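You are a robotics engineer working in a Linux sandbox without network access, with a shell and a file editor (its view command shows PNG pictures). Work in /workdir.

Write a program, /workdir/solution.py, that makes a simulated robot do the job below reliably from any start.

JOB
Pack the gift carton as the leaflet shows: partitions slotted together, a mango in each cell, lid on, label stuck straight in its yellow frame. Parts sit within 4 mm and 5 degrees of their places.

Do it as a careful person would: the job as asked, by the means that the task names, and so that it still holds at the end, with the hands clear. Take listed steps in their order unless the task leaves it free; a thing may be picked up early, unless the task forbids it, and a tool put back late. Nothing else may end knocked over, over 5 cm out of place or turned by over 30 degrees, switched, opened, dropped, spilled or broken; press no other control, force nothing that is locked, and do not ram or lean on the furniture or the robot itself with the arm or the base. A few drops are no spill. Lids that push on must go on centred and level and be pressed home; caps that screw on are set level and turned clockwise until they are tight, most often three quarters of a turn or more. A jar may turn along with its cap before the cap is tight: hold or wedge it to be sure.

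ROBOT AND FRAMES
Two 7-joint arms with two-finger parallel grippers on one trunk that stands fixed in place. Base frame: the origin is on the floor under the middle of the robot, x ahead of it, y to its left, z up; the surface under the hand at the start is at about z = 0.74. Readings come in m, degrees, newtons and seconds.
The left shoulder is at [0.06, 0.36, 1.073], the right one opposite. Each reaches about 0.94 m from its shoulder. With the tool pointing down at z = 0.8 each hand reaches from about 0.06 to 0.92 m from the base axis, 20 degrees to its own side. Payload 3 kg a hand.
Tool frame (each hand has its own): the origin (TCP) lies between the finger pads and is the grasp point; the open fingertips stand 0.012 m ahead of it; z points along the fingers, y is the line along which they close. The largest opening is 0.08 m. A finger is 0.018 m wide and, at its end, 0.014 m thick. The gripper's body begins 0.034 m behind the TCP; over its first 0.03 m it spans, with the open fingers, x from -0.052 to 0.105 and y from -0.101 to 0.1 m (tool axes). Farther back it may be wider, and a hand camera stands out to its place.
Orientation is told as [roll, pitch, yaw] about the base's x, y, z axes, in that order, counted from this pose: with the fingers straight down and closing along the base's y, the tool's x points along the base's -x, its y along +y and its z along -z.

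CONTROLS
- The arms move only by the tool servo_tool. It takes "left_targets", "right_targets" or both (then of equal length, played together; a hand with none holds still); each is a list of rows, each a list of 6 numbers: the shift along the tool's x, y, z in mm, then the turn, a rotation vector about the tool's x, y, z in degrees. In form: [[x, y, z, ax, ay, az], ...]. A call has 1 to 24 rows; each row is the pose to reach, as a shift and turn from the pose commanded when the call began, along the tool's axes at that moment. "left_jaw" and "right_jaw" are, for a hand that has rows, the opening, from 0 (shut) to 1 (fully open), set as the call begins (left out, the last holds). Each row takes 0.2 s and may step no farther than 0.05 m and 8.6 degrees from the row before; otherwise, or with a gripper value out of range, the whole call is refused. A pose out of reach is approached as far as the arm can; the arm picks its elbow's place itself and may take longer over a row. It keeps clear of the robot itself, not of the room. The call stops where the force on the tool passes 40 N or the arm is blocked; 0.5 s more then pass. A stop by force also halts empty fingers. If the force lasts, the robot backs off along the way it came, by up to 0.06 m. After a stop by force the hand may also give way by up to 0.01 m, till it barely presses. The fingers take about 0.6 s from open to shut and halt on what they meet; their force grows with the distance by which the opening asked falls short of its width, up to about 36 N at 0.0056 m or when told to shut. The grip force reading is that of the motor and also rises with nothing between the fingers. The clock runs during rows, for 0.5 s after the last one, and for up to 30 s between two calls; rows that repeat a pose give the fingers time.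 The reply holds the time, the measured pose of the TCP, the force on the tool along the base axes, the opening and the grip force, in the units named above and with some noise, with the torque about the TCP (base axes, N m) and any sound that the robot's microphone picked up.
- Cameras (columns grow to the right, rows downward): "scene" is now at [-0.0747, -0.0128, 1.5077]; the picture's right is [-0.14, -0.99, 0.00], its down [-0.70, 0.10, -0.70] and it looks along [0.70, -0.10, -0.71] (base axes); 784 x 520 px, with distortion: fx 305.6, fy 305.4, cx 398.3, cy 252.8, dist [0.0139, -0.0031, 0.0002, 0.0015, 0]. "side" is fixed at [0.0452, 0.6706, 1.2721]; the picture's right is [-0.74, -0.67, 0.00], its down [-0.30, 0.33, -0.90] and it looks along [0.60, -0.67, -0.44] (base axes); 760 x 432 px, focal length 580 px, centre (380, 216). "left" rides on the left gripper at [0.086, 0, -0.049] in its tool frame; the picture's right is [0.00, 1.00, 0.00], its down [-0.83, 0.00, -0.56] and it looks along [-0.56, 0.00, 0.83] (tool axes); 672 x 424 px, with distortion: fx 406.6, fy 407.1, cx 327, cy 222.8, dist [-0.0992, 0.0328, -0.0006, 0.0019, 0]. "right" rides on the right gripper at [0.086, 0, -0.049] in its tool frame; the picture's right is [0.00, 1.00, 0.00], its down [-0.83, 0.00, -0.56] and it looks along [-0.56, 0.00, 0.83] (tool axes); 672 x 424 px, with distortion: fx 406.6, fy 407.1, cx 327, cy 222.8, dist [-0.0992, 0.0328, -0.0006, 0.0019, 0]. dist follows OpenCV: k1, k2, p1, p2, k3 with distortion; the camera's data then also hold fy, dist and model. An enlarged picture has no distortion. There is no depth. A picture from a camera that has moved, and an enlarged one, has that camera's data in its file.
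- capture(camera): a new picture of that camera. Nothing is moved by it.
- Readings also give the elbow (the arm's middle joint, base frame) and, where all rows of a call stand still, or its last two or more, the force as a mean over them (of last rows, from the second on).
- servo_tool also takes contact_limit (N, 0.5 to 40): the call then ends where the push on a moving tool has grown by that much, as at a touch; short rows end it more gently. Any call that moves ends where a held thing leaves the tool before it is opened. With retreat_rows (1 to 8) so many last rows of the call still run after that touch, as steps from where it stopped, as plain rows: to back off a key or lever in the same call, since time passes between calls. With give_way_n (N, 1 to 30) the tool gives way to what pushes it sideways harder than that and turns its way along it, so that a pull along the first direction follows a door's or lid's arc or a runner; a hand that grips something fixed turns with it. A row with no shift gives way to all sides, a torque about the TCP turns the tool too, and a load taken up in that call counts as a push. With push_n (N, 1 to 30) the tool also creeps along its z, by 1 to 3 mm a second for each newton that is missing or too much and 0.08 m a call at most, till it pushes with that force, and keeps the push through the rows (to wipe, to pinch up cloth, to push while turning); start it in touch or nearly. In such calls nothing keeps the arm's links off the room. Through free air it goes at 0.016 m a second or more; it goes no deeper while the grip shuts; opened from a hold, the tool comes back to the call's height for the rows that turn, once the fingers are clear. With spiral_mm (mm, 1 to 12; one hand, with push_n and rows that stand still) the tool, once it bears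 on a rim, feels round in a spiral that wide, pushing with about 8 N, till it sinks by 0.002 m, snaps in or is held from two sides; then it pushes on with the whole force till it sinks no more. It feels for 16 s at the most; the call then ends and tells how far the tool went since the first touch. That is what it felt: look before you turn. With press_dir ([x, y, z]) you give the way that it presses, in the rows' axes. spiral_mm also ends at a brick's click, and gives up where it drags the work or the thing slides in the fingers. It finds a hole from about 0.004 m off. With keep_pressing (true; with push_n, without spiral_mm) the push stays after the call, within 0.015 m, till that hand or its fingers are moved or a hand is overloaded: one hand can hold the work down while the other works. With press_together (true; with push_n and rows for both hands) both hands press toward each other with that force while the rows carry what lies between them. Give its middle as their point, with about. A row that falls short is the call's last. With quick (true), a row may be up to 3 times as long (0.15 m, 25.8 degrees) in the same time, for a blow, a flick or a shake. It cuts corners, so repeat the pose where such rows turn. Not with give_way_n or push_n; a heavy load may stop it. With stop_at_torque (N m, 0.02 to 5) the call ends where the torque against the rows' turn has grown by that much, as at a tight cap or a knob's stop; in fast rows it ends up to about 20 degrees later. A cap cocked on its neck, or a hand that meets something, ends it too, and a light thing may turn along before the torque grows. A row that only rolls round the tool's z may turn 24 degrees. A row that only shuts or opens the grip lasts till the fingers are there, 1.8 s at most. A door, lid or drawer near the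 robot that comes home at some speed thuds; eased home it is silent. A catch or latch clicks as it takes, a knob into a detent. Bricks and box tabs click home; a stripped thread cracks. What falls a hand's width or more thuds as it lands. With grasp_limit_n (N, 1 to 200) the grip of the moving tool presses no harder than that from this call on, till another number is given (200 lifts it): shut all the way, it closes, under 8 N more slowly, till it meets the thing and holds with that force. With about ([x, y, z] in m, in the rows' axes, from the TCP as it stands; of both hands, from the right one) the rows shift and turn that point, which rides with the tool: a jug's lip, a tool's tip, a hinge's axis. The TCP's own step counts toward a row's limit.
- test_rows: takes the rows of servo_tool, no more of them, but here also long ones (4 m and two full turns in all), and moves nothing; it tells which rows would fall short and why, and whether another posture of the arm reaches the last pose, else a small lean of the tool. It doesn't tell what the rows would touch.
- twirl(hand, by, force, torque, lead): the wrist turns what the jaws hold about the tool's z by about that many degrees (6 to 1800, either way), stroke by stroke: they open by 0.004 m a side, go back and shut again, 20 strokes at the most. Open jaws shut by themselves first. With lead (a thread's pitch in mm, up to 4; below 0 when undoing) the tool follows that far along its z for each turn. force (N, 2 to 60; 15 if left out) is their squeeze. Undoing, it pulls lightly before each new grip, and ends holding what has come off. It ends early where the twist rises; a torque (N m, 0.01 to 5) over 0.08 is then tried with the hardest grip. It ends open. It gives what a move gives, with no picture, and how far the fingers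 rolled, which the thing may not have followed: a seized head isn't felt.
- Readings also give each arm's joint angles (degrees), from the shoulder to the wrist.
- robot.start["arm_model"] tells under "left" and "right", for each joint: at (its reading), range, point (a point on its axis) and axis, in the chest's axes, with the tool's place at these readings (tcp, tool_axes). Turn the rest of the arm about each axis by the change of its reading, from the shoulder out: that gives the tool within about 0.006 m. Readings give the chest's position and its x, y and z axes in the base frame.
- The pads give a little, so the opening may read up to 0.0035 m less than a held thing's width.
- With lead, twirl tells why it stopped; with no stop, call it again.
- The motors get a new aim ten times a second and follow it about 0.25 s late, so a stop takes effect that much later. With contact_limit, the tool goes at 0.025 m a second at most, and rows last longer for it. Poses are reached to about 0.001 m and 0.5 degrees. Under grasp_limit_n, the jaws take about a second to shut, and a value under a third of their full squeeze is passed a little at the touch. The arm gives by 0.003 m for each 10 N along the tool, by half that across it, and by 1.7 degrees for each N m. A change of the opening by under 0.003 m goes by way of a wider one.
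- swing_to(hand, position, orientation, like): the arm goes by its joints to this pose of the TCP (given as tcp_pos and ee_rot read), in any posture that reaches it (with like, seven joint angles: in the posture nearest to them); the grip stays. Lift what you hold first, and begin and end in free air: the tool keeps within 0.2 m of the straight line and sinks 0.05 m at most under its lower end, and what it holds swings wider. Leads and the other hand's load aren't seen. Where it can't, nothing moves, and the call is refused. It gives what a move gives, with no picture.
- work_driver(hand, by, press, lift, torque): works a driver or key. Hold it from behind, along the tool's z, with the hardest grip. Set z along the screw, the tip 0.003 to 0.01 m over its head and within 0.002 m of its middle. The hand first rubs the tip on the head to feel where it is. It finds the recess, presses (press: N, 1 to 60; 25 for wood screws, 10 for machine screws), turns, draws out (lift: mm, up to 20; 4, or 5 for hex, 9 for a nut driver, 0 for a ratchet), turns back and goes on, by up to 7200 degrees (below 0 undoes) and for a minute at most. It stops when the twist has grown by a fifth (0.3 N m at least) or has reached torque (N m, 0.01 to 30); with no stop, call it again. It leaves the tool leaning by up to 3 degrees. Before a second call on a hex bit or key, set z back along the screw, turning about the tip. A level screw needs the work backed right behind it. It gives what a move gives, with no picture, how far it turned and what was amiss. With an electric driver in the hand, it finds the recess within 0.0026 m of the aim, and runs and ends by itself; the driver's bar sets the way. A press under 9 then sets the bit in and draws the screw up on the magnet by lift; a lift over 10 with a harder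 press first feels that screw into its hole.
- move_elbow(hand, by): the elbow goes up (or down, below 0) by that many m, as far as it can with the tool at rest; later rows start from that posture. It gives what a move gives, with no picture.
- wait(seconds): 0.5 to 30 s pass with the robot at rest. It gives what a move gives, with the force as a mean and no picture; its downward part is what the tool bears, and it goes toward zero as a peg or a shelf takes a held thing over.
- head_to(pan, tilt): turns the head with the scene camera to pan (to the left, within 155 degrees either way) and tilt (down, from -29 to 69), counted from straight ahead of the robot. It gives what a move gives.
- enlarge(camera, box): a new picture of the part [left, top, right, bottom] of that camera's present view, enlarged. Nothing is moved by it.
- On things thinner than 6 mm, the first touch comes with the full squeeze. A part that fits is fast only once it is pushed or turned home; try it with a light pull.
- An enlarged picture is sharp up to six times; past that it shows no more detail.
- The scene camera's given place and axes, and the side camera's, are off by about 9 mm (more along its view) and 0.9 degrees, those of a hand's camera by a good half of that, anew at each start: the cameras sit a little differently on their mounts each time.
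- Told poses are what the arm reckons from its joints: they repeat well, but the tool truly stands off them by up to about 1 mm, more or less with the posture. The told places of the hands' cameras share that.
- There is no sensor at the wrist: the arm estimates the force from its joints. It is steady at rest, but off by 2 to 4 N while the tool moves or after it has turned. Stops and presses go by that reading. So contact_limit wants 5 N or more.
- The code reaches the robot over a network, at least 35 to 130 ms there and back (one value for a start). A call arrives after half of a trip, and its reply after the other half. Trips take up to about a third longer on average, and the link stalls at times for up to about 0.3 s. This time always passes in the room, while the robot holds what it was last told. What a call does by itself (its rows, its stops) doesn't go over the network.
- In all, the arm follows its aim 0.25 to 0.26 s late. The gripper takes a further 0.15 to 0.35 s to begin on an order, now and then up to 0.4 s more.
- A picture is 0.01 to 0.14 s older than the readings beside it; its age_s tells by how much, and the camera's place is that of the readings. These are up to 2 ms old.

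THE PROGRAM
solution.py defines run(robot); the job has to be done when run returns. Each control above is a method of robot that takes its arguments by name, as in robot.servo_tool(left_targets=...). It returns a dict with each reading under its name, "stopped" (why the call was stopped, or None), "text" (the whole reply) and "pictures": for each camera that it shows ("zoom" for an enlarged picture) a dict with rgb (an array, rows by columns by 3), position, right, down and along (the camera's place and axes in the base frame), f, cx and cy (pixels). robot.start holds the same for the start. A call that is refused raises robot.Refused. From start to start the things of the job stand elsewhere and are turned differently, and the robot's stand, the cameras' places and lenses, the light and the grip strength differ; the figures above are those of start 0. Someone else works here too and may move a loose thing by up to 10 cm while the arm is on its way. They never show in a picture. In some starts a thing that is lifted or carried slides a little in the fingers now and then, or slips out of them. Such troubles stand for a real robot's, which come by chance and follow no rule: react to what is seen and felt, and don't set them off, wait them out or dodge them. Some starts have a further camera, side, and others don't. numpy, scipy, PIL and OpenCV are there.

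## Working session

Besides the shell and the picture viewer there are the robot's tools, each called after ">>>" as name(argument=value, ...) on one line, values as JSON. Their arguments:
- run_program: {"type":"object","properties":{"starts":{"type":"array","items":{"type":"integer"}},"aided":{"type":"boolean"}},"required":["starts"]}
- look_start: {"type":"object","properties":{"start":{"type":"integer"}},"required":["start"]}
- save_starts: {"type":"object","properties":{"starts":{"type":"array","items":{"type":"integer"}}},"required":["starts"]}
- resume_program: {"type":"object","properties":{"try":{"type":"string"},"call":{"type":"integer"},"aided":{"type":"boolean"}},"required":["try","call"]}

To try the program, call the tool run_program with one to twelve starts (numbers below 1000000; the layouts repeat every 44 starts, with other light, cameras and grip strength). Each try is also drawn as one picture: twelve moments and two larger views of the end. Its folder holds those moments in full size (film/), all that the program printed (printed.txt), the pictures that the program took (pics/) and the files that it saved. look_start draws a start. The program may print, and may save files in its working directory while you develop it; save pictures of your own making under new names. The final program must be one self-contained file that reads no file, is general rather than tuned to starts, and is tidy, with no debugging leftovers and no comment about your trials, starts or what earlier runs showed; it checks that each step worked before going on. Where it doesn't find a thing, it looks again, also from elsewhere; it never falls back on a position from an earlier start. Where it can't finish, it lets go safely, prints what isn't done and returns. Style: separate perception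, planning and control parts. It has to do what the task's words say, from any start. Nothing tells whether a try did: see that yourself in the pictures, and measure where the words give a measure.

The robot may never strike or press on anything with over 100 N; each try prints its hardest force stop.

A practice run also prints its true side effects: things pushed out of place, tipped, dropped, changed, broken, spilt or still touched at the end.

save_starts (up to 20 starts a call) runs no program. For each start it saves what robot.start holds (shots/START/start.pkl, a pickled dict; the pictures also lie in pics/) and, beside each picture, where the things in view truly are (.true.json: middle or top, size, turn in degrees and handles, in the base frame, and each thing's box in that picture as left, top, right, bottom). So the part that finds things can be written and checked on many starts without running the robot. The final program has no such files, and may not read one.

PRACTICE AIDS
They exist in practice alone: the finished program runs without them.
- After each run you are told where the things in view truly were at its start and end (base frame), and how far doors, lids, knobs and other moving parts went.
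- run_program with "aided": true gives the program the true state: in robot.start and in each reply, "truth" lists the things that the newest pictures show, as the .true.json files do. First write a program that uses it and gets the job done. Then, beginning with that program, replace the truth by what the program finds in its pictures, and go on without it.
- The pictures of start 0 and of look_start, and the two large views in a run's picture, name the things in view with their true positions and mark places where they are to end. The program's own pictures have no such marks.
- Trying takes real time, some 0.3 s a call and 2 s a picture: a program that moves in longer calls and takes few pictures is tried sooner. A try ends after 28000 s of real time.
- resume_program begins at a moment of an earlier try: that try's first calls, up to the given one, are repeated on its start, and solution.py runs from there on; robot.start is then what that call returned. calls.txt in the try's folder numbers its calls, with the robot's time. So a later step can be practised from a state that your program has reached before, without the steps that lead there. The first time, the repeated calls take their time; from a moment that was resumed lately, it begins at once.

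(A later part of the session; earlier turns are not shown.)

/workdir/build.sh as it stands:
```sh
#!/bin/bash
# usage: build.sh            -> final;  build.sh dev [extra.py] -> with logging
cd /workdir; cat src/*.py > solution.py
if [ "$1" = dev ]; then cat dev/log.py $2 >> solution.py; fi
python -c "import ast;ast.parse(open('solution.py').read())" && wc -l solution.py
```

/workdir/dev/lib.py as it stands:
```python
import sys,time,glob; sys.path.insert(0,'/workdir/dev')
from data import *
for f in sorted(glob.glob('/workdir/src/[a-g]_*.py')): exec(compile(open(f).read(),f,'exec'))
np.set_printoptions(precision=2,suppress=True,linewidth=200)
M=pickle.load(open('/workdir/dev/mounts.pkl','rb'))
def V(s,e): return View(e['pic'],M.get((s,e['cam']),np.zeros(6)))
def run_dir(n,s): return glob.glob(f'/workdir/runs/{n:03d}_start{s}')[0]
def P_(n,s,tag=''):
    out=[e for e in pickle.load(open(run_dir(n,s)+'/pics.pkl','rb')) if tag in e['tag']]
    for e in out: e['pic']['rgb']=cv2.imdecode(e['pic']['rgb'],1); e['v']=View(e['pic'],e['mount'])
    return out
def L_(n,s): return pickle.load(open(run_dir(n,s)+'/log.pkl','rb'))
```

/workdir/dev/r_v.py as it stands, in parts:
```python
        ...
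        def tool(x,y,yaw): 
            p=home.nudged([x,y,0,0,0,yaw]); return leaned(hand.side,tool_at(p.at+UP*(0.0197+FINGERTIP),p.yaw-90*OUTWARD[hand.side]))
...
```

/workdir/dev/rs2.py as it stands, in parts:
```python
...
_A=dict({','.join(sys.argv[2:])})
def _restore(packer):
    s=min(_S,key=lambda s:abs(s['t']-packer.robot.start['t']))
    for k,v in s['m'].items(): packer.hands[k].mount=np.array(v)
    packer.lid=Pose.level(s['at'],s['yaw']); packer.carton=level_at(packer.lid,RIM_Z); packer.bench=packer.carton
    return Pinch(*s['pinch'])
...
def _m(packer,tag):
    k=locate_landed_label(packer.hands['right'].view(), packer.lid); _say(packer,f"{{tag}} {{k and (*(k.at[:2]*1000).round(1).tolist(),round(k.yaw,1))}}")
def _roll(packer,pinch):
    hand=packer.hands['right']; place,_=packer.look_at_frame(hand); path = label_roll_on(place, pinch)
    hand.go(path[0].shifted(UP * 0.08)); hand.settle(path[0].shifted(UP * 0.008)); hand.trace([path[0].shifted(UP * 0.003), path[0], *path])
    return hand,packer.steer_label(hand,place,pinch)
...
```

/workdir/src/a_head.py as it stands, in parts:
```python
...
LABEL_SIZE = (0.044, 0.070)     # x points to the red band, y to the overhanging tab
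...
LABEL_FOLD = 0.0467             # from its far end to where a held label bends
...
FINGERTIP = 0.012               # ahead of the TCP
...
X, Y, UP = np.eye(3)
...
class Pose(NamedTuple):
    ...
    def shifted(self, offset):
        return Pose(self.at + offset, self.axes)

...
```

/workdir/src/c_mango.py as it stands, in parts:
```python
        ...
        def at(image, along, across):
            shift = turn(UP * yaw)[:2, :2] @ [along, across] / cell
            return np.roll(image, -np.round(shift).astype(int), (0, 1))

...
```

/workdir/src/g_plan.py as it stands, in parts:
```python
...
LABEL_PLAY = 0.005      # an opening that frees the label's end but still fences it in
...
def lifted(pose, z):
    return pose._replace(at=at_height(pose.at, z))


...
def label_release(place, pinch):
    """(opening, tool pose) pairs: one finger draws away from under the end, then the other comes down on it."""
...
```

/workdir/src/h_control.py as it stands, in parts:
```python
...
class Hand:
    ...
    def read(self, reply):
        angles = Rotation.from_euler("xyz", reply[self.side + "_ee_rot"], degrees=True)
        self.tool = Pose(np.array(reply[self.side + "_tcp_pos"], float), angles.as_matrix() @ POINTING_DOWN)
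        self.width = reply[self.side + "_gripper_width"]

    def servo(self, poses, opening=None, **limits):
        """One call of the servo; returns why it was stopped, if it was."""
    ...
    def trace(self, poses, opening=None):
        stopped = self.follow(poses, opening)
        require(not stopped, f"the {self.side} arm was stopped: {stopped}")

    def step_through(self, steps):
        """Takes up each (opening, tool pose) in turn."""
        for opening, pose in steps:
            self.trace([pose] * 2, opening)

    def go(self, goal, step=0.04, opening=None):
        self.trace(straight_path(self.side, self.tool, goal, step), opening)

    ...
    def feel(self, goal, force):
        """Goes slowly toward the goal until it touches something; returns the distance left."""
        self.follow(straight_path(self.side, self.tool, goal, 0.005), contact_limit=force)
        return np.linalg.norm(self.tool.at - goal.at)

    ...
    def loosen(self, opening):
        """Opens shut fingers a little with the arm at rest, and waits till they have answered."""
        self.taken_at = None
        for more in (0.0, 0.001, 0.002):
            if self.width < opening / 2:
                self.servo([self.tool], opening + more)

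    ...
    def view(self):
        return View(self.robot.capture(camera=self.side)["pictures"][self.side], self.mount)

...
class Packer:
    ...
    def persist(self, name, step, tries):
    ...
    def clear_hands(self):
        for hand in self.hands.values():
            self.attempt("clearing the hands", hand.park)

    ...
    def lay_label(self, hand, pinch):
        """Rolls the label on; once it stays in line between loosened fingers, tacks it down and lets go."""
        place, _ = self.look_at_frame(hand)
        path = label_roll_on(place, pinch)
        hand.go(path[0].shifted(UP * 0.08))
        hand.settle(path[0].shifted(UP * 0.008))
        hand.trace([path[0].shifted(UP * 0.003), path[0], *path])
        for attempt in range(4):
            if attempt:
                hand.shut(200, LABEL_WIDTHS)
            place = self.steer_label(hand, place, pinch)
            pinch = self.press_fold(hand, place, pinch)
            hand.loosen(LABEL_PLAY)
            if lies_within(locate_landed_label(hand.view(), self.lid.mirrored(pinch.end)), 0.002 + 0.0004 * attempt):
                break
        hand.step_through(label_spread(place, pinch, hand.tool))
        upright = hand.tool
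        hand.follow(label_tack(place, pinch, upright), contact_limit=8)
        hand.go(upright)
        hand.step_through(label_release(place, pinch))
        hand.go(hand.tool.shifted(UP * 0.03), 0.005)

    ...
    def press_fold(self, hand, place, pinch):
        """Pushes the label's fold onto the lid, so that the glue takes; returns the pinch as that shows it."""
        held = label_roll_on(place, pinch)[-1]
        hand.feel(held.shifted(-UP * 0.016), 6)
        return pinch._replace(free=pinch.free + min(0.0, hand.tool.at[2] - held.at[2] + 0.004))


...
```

```bash
cd /workdir; sed -n 20,40p src/g_plan.py; sed -n 395,490p src/g_plan.py; grep -n "def label_release" -A14 dev/src_057b/g_plan.py; grep -n "def lay_label" -A22 dev/src_057b/h_control.py; tail -20 solution.py
```

```text
PARTITION_WIDTHS = (0.001, 0.005)   # what the opening may read with one between the fingers
PINCH_INSETS = (0.066, 0.055, 0.08, 0.04, 0.095, 0.11, 0.026, 0.014)    # from a fallen one's end, the best first
SPAN_INSETS = (0.045, 0.035, 0.06, 0.025, 0.075, 0.014)
HANDOVER_POINT = np.array([0.52, 0.0, 1.02])
MANGO_GRIP_RISE = 0.008
MANGO_OPENING = 0.068
LABEL_OPENING = 0.04
LABEL_WIDTHS = (-math.inf, 0.004)   # it is too thin to show in the opening
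LABEL_PLAY = 0.005      # an opening that frees the label's end but still fences it in
LABEL_LEAN = -50        # of the fingers that pick the label; they then slope down toward the stand


def tool_at(point, yaw=0.0, lean=(0, 0, 0)):
    return Pose(np.array(point, float), turn(lean) @ turn(UP * yaw) @ POINTING_DOWN)


def lifted(pose, z):
    return pose._replace(at=at_height(pose.at, z))


def bearing(side, point):
    """Poses of the lid: one corner dips first and hooks over the carton's, then the lid is laid level."""
    corner = np.array([LID_SIZE[0] / 2, -LID_SIZE[1] / 2, -LID_DEPTH])
    steps = [(4, 34, 4), (4, 26, 4), (4, 19, 4), (1, 19, 4), (-1.2, 19, 4), (-1.2, 19, 2), (-1.2, 19, 0), (-0.6, 15, 0)]
    return [seat.nudged([out, -out, up, tilt * 0.7, tilt * 0.7, 0], corner) for out, up, tilt in steps]


def holding_label(frame, pinch, y, z, lean):
    """Tool pose that has the pinched label's fold at (y, z) mm from its far end's place.

    The frame is that of the label's place; the poses for the other end are mirror images.
    """
    frame = frame.mirrored(pinch.end).then(Pose.level([pinch.aside, -LABEL_SIZE[1] / 2, 0]))
    tips = frame.then(tool_at(np.array([0, y, z]) / 1000, 0, X * lean)).then(Pose.level(UP * (LABEL_FOLD - pinch.free)))
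    return tips.nudged([0, 0, 0, 0, -pinch.skew, 0]).then(Pose.level(-UP * FINGERTIP)).mirrored(pinch.end)


def label_grip(label, pinch, back):
    """Tool pose that has the label's end bent up at its fold, drawn back along the fingers by so much."""
    return holding_label(label, pinch._replace(free=pinch.free + back), 1000 * LABEL_FOLD, 0, LABEL_LEAN)


def label_lead(opening):
    """The label's end clings to the lower finger as that lifts it; till they shut, the fingers lead by this much."""
    end = LABEL_SIZE[1] - LABEL_FOLD
    return end - max(math.sqrt(end ** 2 - (opening / 2) ** 2), end * math.sin(math.radians(-LABEL_LEAN)))


def label_pick(label, pinch):
    """(opening, tool pose) pairs that bend the end up without pushing the label along its stand."""
    return [(opening, label_grip(label, pinch, -label_lead(opening)))
            for opening in (LABEL_OPENING, 0.026, 0.021, 0.015, 0.007)]


def plan_pinch(side, label, slid):
    """At the end that hangs over more, once the label has slid that far along its stand; skewed to be in reach."""
    overhang, end = max((LABEL_OVERHANGS[0] + slid, 1), (LABEL_OVERHANGS[1] - slid, -1))
    short_of_stand = (LABEL_SIZE[1] - LABEL_FOLD - overhang) * math.sin(math.radians(-LABEL_LEAN)) + 0.004
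    free = LABEL_FOLD + label_lead(LABEL_OPENING) + max(0.003, short_of_stand)
    pinches = [Pinch(end, free + 0.00015 * skew, 0.0, skew) for skew in range(21)]
    return next((pinch for pinch in pinches if stretch(side, label_grip(label, pinch, 0.025)) < REACH), pinches[-1])


def label_showing(lid):
    """Tool pose that turns a face of the held label up, over a dark part of the lid."""
    return tool_at(lid.point([FRAME_OFFSET, 0, 0.19]), 0, X * 55)


def label_roll_on(place, pinch):
    """Tool poses: the free edge is set down on its line, and the label is rolled on from there."""
    steps = [(18.5, 44, -25), (28, 37.7, -25), (38, 27.4, -25), (41, 20.5, -22), (43.8, 14.2, -18), (45.5, 8, -12),
             (46, 5, -6), (46.2, 4, 0)]
    return [holding_label(place, pinch, *step) for step in steps]


def lies_within(miss, tolerance):
    """Whether the label was seen that near its place; a degree counts as 0.7 mm."""
    return bool(miss) and max(np.linalg.norm(miss.at), abs(miss.yaw) * 0.0007) < tolerance


def steered(place, miss, pinch):
    """The place to aim at so that most of the miss is made up for."""
    return place.nudged(-0.8 * np.r_[1000 * miss.at, 0, 0, miss.yaw] * [1, pinch.end, 0, 0, 0, pinch.end])


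def label_spread(place, pinch, tool):
    """(opening, tool pose) pairs: the finger on the glue stays, the other moves out over the label's flat part."""
    return [(opening, tool.shifted(place.axes[:, 1] * pinch.end * (LABEL_PLAY - opening) / 2))
            for opening in (0.011, 0.017, 0.022)]


def label_tack(place, pinch, tool):
    """Tool poses that lean about the label's fold, so that the outer finger comes down on the flat part."""
    fold = tool.local(place.point(Y * pinch.end * (LABEL_FOLD - LABEL_SIZE[1] / 2)))
    hinge = pinch.end * place.axes[:, 0] @ tool.axes
    return [tool.nudged([0, 0, 0, *(hinge * angle)], fold) for angle in (3, 6, *range(8, 23))]


def label_release(place, pinch):
    """(opening, tool pose) pairs: one finger draws away from under the end, then the other comes down on it."""
    held = label_roll_on(place, pinch)[-1]
    drop = pinch.free - LABEL_FOLD + 0.0025 - 0.00016 * abs(pinch.skew)
    steps = ((0.022, 0, 0), (0.022, 0.006, 0.1), (0.022, 0.011, 0.2), (0.028, 0.014, 0.65), (0.034, 0.017, 1))
    return [(opening, held.shifted(place.axes[:, 1] * pinch.end * aside - UP * drop * share))
            for opening, aside, share in steps]


def label_presses(label):
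    return [label.then(tool_at([x, y, FINGERTIP])) for y, xs in ((0, (-1, 1)), (-0.021, (1, -1)), (0.021, (-1, 1)))
            for x in np.multiply(xs, 0.011)]
429:def label_release(place, pinch):
430-    """(opening, tool pose) pairs: one finger draws away from under the end, then the other comes down on it."""
431-    held = label_roll_on(place, pinch)[-1]
432-    drop = pinch.free - LABEL_FOLD + 0.0025 - 0.00016 * abs(pinch.skew)
433-    return [(opening, held.shifted(place.axes[:, 1] * pinch.end * opening / 2 - UP * drop * share))
434-            for opening, share in ((0.011, 0), (0.017, 0), (0.023, 0.2), (0.028, 0.65), (0.034, 1))]
435-
436-
437-def label_presses(label):
438-    return [label.then(tool_at([x, y, FINGERTIP])) for y, xs in ((0, (-1, 1)), (-0.021, (1, -1)), (0.021, (-1, 1)))
439-            for x in np.multiply(xs, 0.011)]
627:    def lay_label(self, hand, pinch):
628-        """Rolls the label on and lets go, once it stays in line with the fingers loosened."""
629-        place, _ = self.look_at_frame(hand)
630-        path = label_roll_on(place, pinch)
631-        hand.go(path[0].shifted(UP * 0.08))
632-        hand.settle(path[0].shifted(UP * 0.008))
633-        hand.trace([path[0].shifted(UP * 0.003), path[0], *path])
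634-        for attempt in range(4):
635-            if attempt:
636-                hand.shut(200, LABEL_WIDTHS)
637-            place = self.steer_label(hand, place, pinch)
638-            pinch = self.press_fold(hand, place, pinch)
639-            hand.loosen(0.005)
640-            if lies_within(locate_landed_label(hand.view(), self.lid.mirrored(pinch.end)), 0.002 + 0.0004 * attempt):
641-                break
642-        for opening, pose in label_release(place, pinch):
643-            hand.trace([pose] * 2, opening)
644-        hand.go(hand.tool.shifted(UP * 0.03), 0.005)
645-
646-    def steer_label(self, hand, place, pinch):
647-        """Slides the pinched label into line; returns the place that the hand has come to aim at."""
648-        for tolerance in np.linspace(0.0012, 0.0024, 6):
649-            miss = locate_landed_label(hand.view(), self.lid.mirrored(pinch.end))
def _say(packer,tag):
    r=dict([r for t,r in packer.robot.log if 'right_tcp_pos' in r][-1],truth=packer.robot.log[-1][1]['truth']); lab=[t for t in r['truth'] if 'label' in t['name']][0]; lid=[t for t in r['truth'] if 'lid' in t['name']][0]
    c=np.array(lid['centre'])+[-.066,0,0]
    print(tag,'z',round(r['right_tcp_pos'][2]*1000-825,1),'f',round(r['right_ft_force'][2]),'lab',((np.array(lab['centre'])-c)[:2]*1000).round().astype(int),round(lab['foot_top_z'][1]*1000-813),'t',lab['tilt'],round(lab['yaw']-lid['yaw']),'lid',((np.array(lid['centre'])-packer.lid.at)*1000).round().astype(int)[:2])
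def _m(packer,tag):
    k=locate_landed_label(packer.hands['right'].view(), packer.lid); _say(packer,f"{tag} {k and (*(k.at[:2]*1000).round(1).tolist(),round(k.yaw,1))}")
def _roll(packer,pinch):
    hand=packer.hands['right']; place,_=packer.look_at_frame(hand); path = label_roll_on(place, pinch)
    hand.go(path[0].shifted(UP * 0.08)); hand.settle(path[0].shifted(UP * 0.008)); hand.trace([path[0].shifted(UP * 0.003), path[0], *path])
    return hand,packer.steer_label(hand,place,pinch)
def _main(packer):
    pinch=_restore(packer); hand,place=_roll(packer,pinch); m=lambda t:_m(packer,t); m('steered'); t=hand.tool
    hand.servo([t]*2,0.0,grasp_limit_n=_A['g']); m('eased')
    for f in (8,8,12):
        hand.feel(t.shifted(-UP*.018),f); m(f'down {f}')
    low=hand.tool
    hand.loosen(.005); m('loose')
    hand.go(hand.tool.shifted(UP*.003),.002); m('up3'); t=hand.tool
    for o in (.011,.017,.023,.03):
        hand.trace([t.shifted(Y*(o-.005)/2)]*2,o); m(o)
```

>>> resume_program(try="065_start165", call=380, aided=true)

```text
start 165: the program ran to its end; ended at 613 s after 29 calls; force stops 0; side effects: none; picture: runs/066_start165/film.png
truly, at the start (base frame, m): two-slot partition middle [0.645, 0.005, 0.774], turned 0.0 degrees; one-slot partition middle [0.645, 0.04, 0.774], turned 0.0 degrees; one-slot partition middle [0.645, 0.075, 0.774], turned 0.0 degrees; gift mango middle [0.535, 0.145, 0.773], turned 2.0 degrees; gift mango middle [0.536, 0.244, 0.773], turned 175.0 degrees; gift mango middle [0.436, 0.01, 0.765], turned 113.0 degrees; gift mango middle [0.653, 0.235, 0.773], turned 1.0 degrees; gift mango middle [0.771, 0.154, 0.773], turned -178.0 degrees; gift mango middle [0.77, 0.235, 0.773], turned -4.0 degrees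; carton lid middle [0.589, -0.532, 0.774], turned -96.0 degrees; class label middle [0.797, -0.46, 0.808], turned -90.0 degrees; gift carton middle [0.645, -0.16, 0.779], turned -90.0 degrees; gift carton board middle [0.645, -0.16, 0.774], turned -90.0 degrees; folded orange t-shirt middle [0.644, 0.457, 0.769], turned -89.0 degrees; folded orange t-shirt middle [0.638, 0.463, 0.75], turned -91.0 degrees; gift carton leaflet middle [0.944, -0.187, 0.873], turned -91.0 degrees
truly, at the end (base frame, m): two-slot partition middle [0.644, -0.163, 0.778], turned 0.0 degrees; one-slot partition middle [0.685, -0.163, 0.778], turned 90.0 degrees; one-slot partition middle [0.603, -0.163, 0.778], turned -90.0 degrees; gift mango middle [0.725, -0.223, 0.777], turned -92.0 degrees; gift mango middle [0.728, -0.108, 0.777], turned -92.0 degrees; gift mango middle [0.562, -0.104, 0.776], turned -91.0 degrees; gift mango middle [0.644, -0.221, 0.777], turned -89.0 degrees; gift mango middle [0.561, -0.221, 0.777], turned -91.0 degrees; gift mango middle [0.645, -0.106, 0.777], turned -92.0 degrees; carton lid middle [0.646, -0.161, 0.81], turned -90.0 degrees; class label middle [0.58, -0.165, 0.813], turned -90.0 degrees; gift carton middle [0.644, -0.163, 0.779], turned -90.0 degrees; gift carton board middle [0.645, -0.16, 0.774], turned -90.0 degrees; folded orange t-shirt middle [0.644, 0.457, 0.769], turned -89.0 degrees; folded orange t-shirt middle [0.638, 0.463, 0.75], turned -91.0 degrees; gift carton leaflet middle [0.944, -0.187, 0.873], turned -91.0 degrees
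steered (1.0, 0.0, -0.0) z 12.1 f 0 lab [  1 -11] 27 t 7 0 lid [-1 -1]
eased (1.3, 0.2, -0.5) z 12.1 f -1 lab [  1 -11] 27 t 7 0 lid [-1 -1]
down 8 (1.1, 0.2, -0.5) z 9.1 f 2 lab [  0 -11] 24 t 0 0 lid [ 0 -1]
down 8 (1.1, 0.2, -0.5) z 9.2 f 1 lab [  1 -11] 24 t 0 0 lid [-1 -1]
down 12 (0.4, 0.1, 1.0) z 9.1 f 0 lab [  0 -10] 24 t 0 0 lid [ 0 -1]
loose (0.5, -4.2, 0.5) z 9.1 f 0 lab [  0 -12] 24 t 3 0 lid [ 0 -1]
up3 (0.5, -4.2, 0.5) z 11.6 f 1 lab [  0 -12] 27 t 9 0 lid [0 0]
0.011 (0.8, -4.3, -0.0) z 11.8 f 1 lab [ 0 -9] 28 t 19 0 lid [0 0]
0.017 (0.5, -4.2, 0.5) z 11.6 f 1 lab [ 0 -7] 22 t 18 0 lid [0 1]
0.023 (0.8, -4.3, -0.0) z 11.9 f 2 lab [ 0 -4] 1 t 0 0 lid [0 1]
0.03 (0.7, -4.3, -0.0) z 11.7 f 1 lab [ 0 -4] 1 t 0 0 lid [0 1]
```

```bash
cd /workdir/dev; cat > r_thru2.py <<'E'
def _main(packer):
    pinch=_restore(packer); hand,place=_roll(packer,pinch); m=lambda t:_m(packer,t); m('steered'); t=hand.tool
    hand.servo([t]*2,0.0,grasp_limit_n=_A['g']); m('eased')
    for f in _A['f']:
        print(hand.servo([hand.tool]*8,push_n=f), hand.width); m(f'push {f}')
    hand.loosen(.005); m('loose')
    t=hand.tool
    for o in (.011,.017,.023,.03):
        hand.trace([t.shifted(Y*(o-.005)/2)]*2,o); m(o)
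E
python rs2.py r_thru2.py g=2 'f=(10,15,20,28)'
```

```text
2111 solution.py
{(65, 165): 380, (65, 177): 319, (61, 168): 297, (65, 154): 317, (65, 180): 293, (65, 171): 330}
```

>>> resume_program(try="065_start165", call=380, aided=true)

```text
start 165: the program ran to its end; ended at 618 s after 31 calls; force stops 0; side effects: none; picture: runs/067_start165/film.png
truly, at the start (base frame, m): two-slot partition middle [0.645, 0.005, 0.774], turned 0.0 degrees; one-slot partition middle [0.645, 0.04, 0.774], turned 0.0 degrees; one-slot partition middle [0.645, 0.075, 0.774], turned 0.0 degrees; gift mango middle [0.535, 0.145, 0.773], turned 2.0 degrees; gift mango middle [0.536, 0.244, 0.773], turned 175.0 degrees; gift mango middle [0.436, 0.01, 0.765], turned 113.0 degrees; gift mango middle [0.653, 0.235, 0.773], turned 1.0 degrees; gift mango middle [0.771, 0.154, 0.773], turned -178.0 degrees; gift mango middle [0.77, 0.235, 0.773], turned -4.0 degrees; carton lid middle [0.589, -0.532, 0.774], turned -96.0 degrees; class label middle [0.797, -0.46, 0.808], turned -90.0 degrees; gift carton middle [0.645, -0.16, 0.779], turned -90.0 degrees; gift carton board middle [0.645, -0.16, 0.774], turned -90.0 degrees; folded orange t-shirt middle [0.644, 0.457, 0.769], turned -89.0 degrees; folded orange t-shirt middle [0.638, 0.463, 0.75], turned -91.0 degrees; gift carton leaflet middle [0.944, -0.187, 0.873], turned -91.0 degrees
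truly, at the end (base frame, m): carton lid middle [0.646, -0.164, 0.81], turned -90.0 degrees; class label middle [0.581, -0.164, 0.813], turned -91.0 degrees; gift carton middle [0.645, -0.163, 0.779], turned -90.0 degrees; gift carton board middle [0.645, -0.16, 0.774], turned -90.0 degrees; folded orange t-shirt middle [0.644, 0.457, 0.769], turned -89.0 degrees; gift carton leaflet middle [0.944, -0.187, 0.873], turned -91.0 degrees; folded orange t-shirt middle [0.638, 0.463, 0.75], turned -91.0 degrees
steered (1.4, -0.1, -1.0) z 12.1 f 0 lab [  1 -11] 26 t 6 -1 lid [ 0 -2]
eased (1.4, -0.1, -1.0) z 11.9 f -1 lab [  2 -11] 26 t 6 -1 lid [-1 -2]
None 0.0004
push 10 (0.9, -0.4, 0.5) z 8.9 f 10 lab [  1 -11] 23 t 0 -1 lid [ 0 -2]
None 0.0004
push 15 (1.9, -0.4, -1.5) z 8.4 f 15 lab [  1 -11] 23 t 0 -1 lid [ 0 -2]
None 0.0005
push 20 (2.2, -0.5, -1.5) z 7.7 f 20 lab [  2 -11] 23 t 0 -1 lid [ 0 -1]
None 0.0004
push 28 (2.2, -0.5, -1.5) z 5.5 f 28 lab [  1 -11] 23 t 0 -1 lid [ 1 -1]
loose (1.1, -0.1, -0.5) z 6.4 f 4 lab [  1 -11] 24 t 0 -1 lid [1 0]
0.011 (1.4, -0.1, -1.0) z 0.3 f 14 lab [ 2 -6] 21 t 0 -1 lid [ 0 -2]
0.017 (1.3, -0.1, -0.5) z 0.9 f 4 lab [ 1 -4] 18 t 0 -1 lid [ 0 -2]
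0.023 (1.3, -0.1, -0.5) z 3.9 f 0 lab [ 1 -1] 12 t 0 -1 lid [ 0 -2]
0.03 (1.6, -0.1, -1.0) z 6.3 f 0 lab [1 0] 1 t 0 -1 lid [ 0 -2]
```

```bash
cd /workdir/dev; cat > r_arc.py <<'E'
def _main(packer):
    pinch=_restore(packer); hand,place=_roll(packer,pinch); m=lambda t:_m(packer,t); m('steered')
    held=hand.tool
    hand.feel(held.shifted(-UP*.016),6); m('touch'); t=hand.tool
    hand.trace([t.shifted(-UP*_A['d']/2)]+[t.shifted(-UP*_A['d'])]*3+[t]); m('pressed')
    hand.loosen(.005); m('loose')
    t=hand.tool; h=t.at[2]-FINGERTIP-place.at[2]-0.00016*abs(pinch.skew); print('h',h,pinch)
    way=place.axes[:,1]*pinch.end; L=.023
    o=0.9*math.sqrt(L*L-(L-.45*h)**2)
    hand.trace([t.shifted(way*(o-.005)/2-UP*.4*h)]*2,o); m(f'arc1 {o:.4f}')
    o=0.9*math.sqrt(L*L-(L-h)**2)
    hand.trace([t.shifted(way*(o-.005)/2-UP*.8*h)]*2,o); m(f'arc2 {o:.4f}')
    hand.feel(t.shifted(way*(o-.005)/2-UP*(h+.005)),8); m('tack')
    z=hand.tool.at[2]+.0015
    for o in (.024,.030,.036):
        hand.trace([lifted(t.shifted(way*(o-.005)/2),z)]*2,o); m(o)
    hand.go(hand.tool.shifted(UP*.03),.005); m('up')
E
python rs2.py r_arc.py d=0.006; cat x_all.py; cat ../build.sh
```

```text
2119 solution.py
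{(65, 165): 380, (65, 177): 319, (61, 168): 297, (65, 154): 317, (65, 180): 293, (65, 171): 330}
def _true(packer):
    T=[r for t,r in packer.robot.log if 'truth' in r][-1]['truth']; t=[t for t in T if t['name']=='two-slot partition'][0]; c=Pose.level(t['centre'],wrap(t['yaw'],180)); out={}
    for t in T:
        if 'mango' in t['name']:
            p=c.local(t['centre'])[:2]; cell=min(CELLS,key=lambda k:np.hypot(*(p-k))); out[cell]=np.r_[(p-cell)*1000,wrap(t['yaw']-c.yaw+90,180)].round().astype(int)
    return out
def _watch(packer):
    global locate_landed_label, locate_held_label
    L, H = locate_landed_label, locate_held_label
    def locate_landed_label(*a):
        m = L(*a); print(m and (*(m.at[:2]*1000).round(1).tolist(), round(m.yaw, 1)), end=' '); return m
    def locate_held_label(*a):
        p = H(*a); print('pinch', a[2].end, a[2].skew, p and np.round([p.free*1000, p.aside*1000, p.skew], 1)); return p
    N, C = packer.nudge_mango, packer.centre_mangoes
    def nudge(cell, miss, beyond):
        print(CELLS.index(cell), np.round([*miss.at[:2]*1000, miss.yaw]).astype(int), _true(packer).get(cell), end='; '); N(cell, miss, beyond)
    def centre():
        C(); print('END', *_true(packer).values())
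    packer.nudge_mango, packer.centre_mangoes = nudge, centre
def _main(packer):
    _watch(packer); packer.run()
#!/bin/bash
# usage: build.sh            -> final;  build.sh dev [extra.py] -> with logging
cd /workdir; cat src/*.py > solution.py
if [ "$1" = dev ]; then cat dev/log.py $2 >> solution.py; fi
python -c "import ast;ast.parse(open('solution.py').read())" && wc -l solution.py
```

>>> resume_program(try="065_start165", call=380, aided=true)

```text
start 165: the program ran to its end; ended at 614 s after 29 calls; force stops 0; side effects: none; picture: runs/068_start165/film.png
truly, at the start (base frame, m): two-slot partition middle [0.645, 0.005, 0.774], turned 0.0 degrees; one-slot partition middle [0.645, 0.04, 0.774], turned 0.0 degrees; one-slot partition middle [0.645, 0.075, 0.774], turned 0.0 degrees; gift mango middle [0.535, 0.145, 0.773], turned 2.0 degrees; gift mango middle [0.536, 0.244, 0.773], turned 175.0 degrees; gift mango middle [0.436, 0.01, 0.765], turned 113.0 degrees; gift mango middle [0.653, 0.235, 0.773], turned 1.0 degrees; gift mango middle [0.771, 0.154, 0.773], turned -178.0 degrees; gift mango middle [0.77, 0.235, 0.773], turned -4.0 degrees; carton lid middle [0.589, -0.532, 0.774], turned -96.0 degrees; class label middle [0.797, -0.46, 0.808], turned -90.0 degrees; gift carton middle [0.645, -0.16, 0.779], turned -90.0 degrees; gift carton board middle [0.645, -0.16, 0.774], turned -90.0 degrees; folded orange t-shirt middle [0.644, 0.457, 0.769], turned -89.0 degrees; folded orange t-shirt middle [0.638, 0.463, 0.75], turned -91.0 degrees; gift carton leaflet middle [0.944, -0.187, 0.873], turned -91.0 degrees
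truly, at the end (base frame, m): carton lid middle [0.646, -0.162, 0.81], turned -90.0 degrees; class label middle [0.579, -0.162, 0.813], turned -91.0 degrees; gift carton middle [0.644, -0.163, 0.779], turned -90.0 degrees; gift carton board middle [0.645, -0.16, 0.774], turned -90.0 degrees; folded orange t-shirt middle [0.644, 0.457, 0.769], turned -89.0 degrees; folded orange t-shirt middle [0.638, 0.463, 0.75], turned -91.0 degrees; gift carton leaflet middle [0.944, -0.187, 0.873], turned -91.0 degrees
steered (0.1, -0.3, -0.5) z 12.1 f 0 lab [ -1 -11] 27 t 8 -1 lid [ 0 -1]
touch (-0.5, -0.2, 0.0) z 8.7 f 1 lab [ -1 -11] 24 t 0 -1 lid [ 0 -1]
pressed (-1.0, -0.7, 0.5) z 8.5 f -1 lab [  0 -12] 24 t 0 -1 lid [-1 -1]
loose (-1.0, -0.7, 0.5) z 8.4 f -2 lab [  0 -11] 24 t 0 0 lid [-1 -1]
h 0.008256000000000074 Pinch(end=1, free=0.054799999999999995, aside=0.0021000000000000003, skew=0.9)
arc1 0.0113 (-1.0, -0.7, 0.5) z 5.2 f -1 lab [-1 -8] 22 t 0 -1 lid [ 0 -1]
arc2 0.0159 (-0.8, -0.7, 0.5) z 2.4 f 0 lab [-1 -5] 20 t 0 -1 lid [ 0 -1]
tack (-1.0, -0.7, 0.5) z 0.9 f 1 lab [-1 -5] 18 t 0 -1 lid [ 0 -2]
0.024 (-0.8, -0.7, 0.5) z 2.0 f -1 lab [-1 -2] 12 t 0 -1 lid [0 0]
0.03 (-1.0, -0.7, 0.5) z 2.1 f -1 lab [-1  0] 1 t 0 -1 lid [0 0]
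0.036 (-0.5, -0.8, -0.0) z 2.6 f -1 lab [-1  0] 1 t 0 -1 lid [0 0]
up (-0.5, -0.8, -0.5) z 32.4 f -1 lab [-1  0] 1 t 0 -1 lid [0 0]
```

```bash
cd /workdir/dev; cat ed.py; python - <<'E'
import re
p='/workdir/src/g_plan.py'; s=open(p).read()
a=s.index('def label_spread'); b=s.index('def label_presses')
s=s[:a]+'''def label_release(place, pinch, tool):
    """Two runs of (opening, tool pose) pairs, in which one finger stays at the fold and the other draws away.

    In the first the hand sinks along with the end's edge, which clings to that finger; in the second it comes off.
    """
    end = LABEL_SIZE[1] - LABEL_FOLD
    height = np.clip(tool.at[2] - FINGERTIP - place.at[2] - 0.00016 * abs(pinch.skew), 0.004, 0.018)
    sinking = [(math.sqrt(end ** 2 - (end - drop) ** 2), drop) for drop in (0.37 * height, 0.8 * height)]
    parting = [(opening, height - 0.002) for opening in (0.024, 0.03, 0.036)]
    return [[(opening, tool.shifted(place.axes[:, 1] * pinch.end * (opening - LABEL_PLAY) / 2 - UP * drop))
             for opening, drop in steps] for steps in (sinking, parting)]


'''+s[b:]
open(p,'w').write(s)
p='/workdir/src/h_control.py'; s=open(p).read()
a=s.index('        hand.step_through(label_spread'); b=s.index('        hand.go(hand.tool.shifted(UP * 0.03), 0.005)')
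s=s[:a]+'''        sinking, parting = label_release(place, pinch, hand.tool)
        hand.step_through(sinking)
        hand.feel(hand.tool.shifted(-UP * 0.007), 8)
        hand.step_through(parting)
'''+s[b:]
s=s.replace('''        hand.feel(held.shifted(-UP * 0.016), 6)
        return pinch''','''        hand.feel(held.shifted(-UP * 0.016), 6)
        hand.trace([hand.tool.shifted(-UP * depth) for depth in (0.003, 0.006, 0.006, 0.006, 0.0)])
        return pinch''')
open(p,'w').write(s)
E
cat > x_lab.py <<'E'
def _main(packer):
    global locate_landed_label, locate_held_label
    L, H = locate_landed_label, locate_held_label
    def locate_landed_label(*a):
        m = L(*a); print(m and (*(m.at[:2]*1000).round(1).tolist(), round(m.yaw, 1)), end=' '); return m
    def locate_held_label(*a):
        p = H(*a); print('pinch', a[2].end, a[2].skew, p and np.round([p.free*1000, p.aside*1000, p.skew], 1)); return p
    hand=packer.hands['right']; ST=hand.step_through; LO=hand.loosen
    def st(steps):
        ST(steps)
        if steps[0][0]<steps[-1][0]: print('|',round(hand.tool.at[2]*1000-825,1),end=' '); locate_landed_label(hand.view(), packer.lid)
    def lo(o):
        LO(o); print('L',round(hand.tool.at[2]*1000-825,1),end=' ')
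    hand.step_through=st; hand.loosen=lo
    for s in (("carton", packer.get_bearings, 3),("lid", packer.close_lid, 6),("label", packer.stick_label, 4)):
        packer.persist(*s)
    packer.clear_hands()
E
cd ..; ./build.sh dev dev/x_lab.py
```

```text
def sub(f,a,b):
    f='/workdir/src/'+f; s=open(f).read(); assert s.count(a)==1,(f,a,s.count(a)); open(f,'w').write(s.replace(a,b))
def between(f,a,b,new):
    f='/workdir/src/'+f; s=open(f).read(); assert s.count(a)==1,(f,a,s.count(a)); i=s.index(a); j=s.index(b,i+1) if b else len(s); open(f,'w').write(s[:i]+new+s[j:])
2092 solution.py
```

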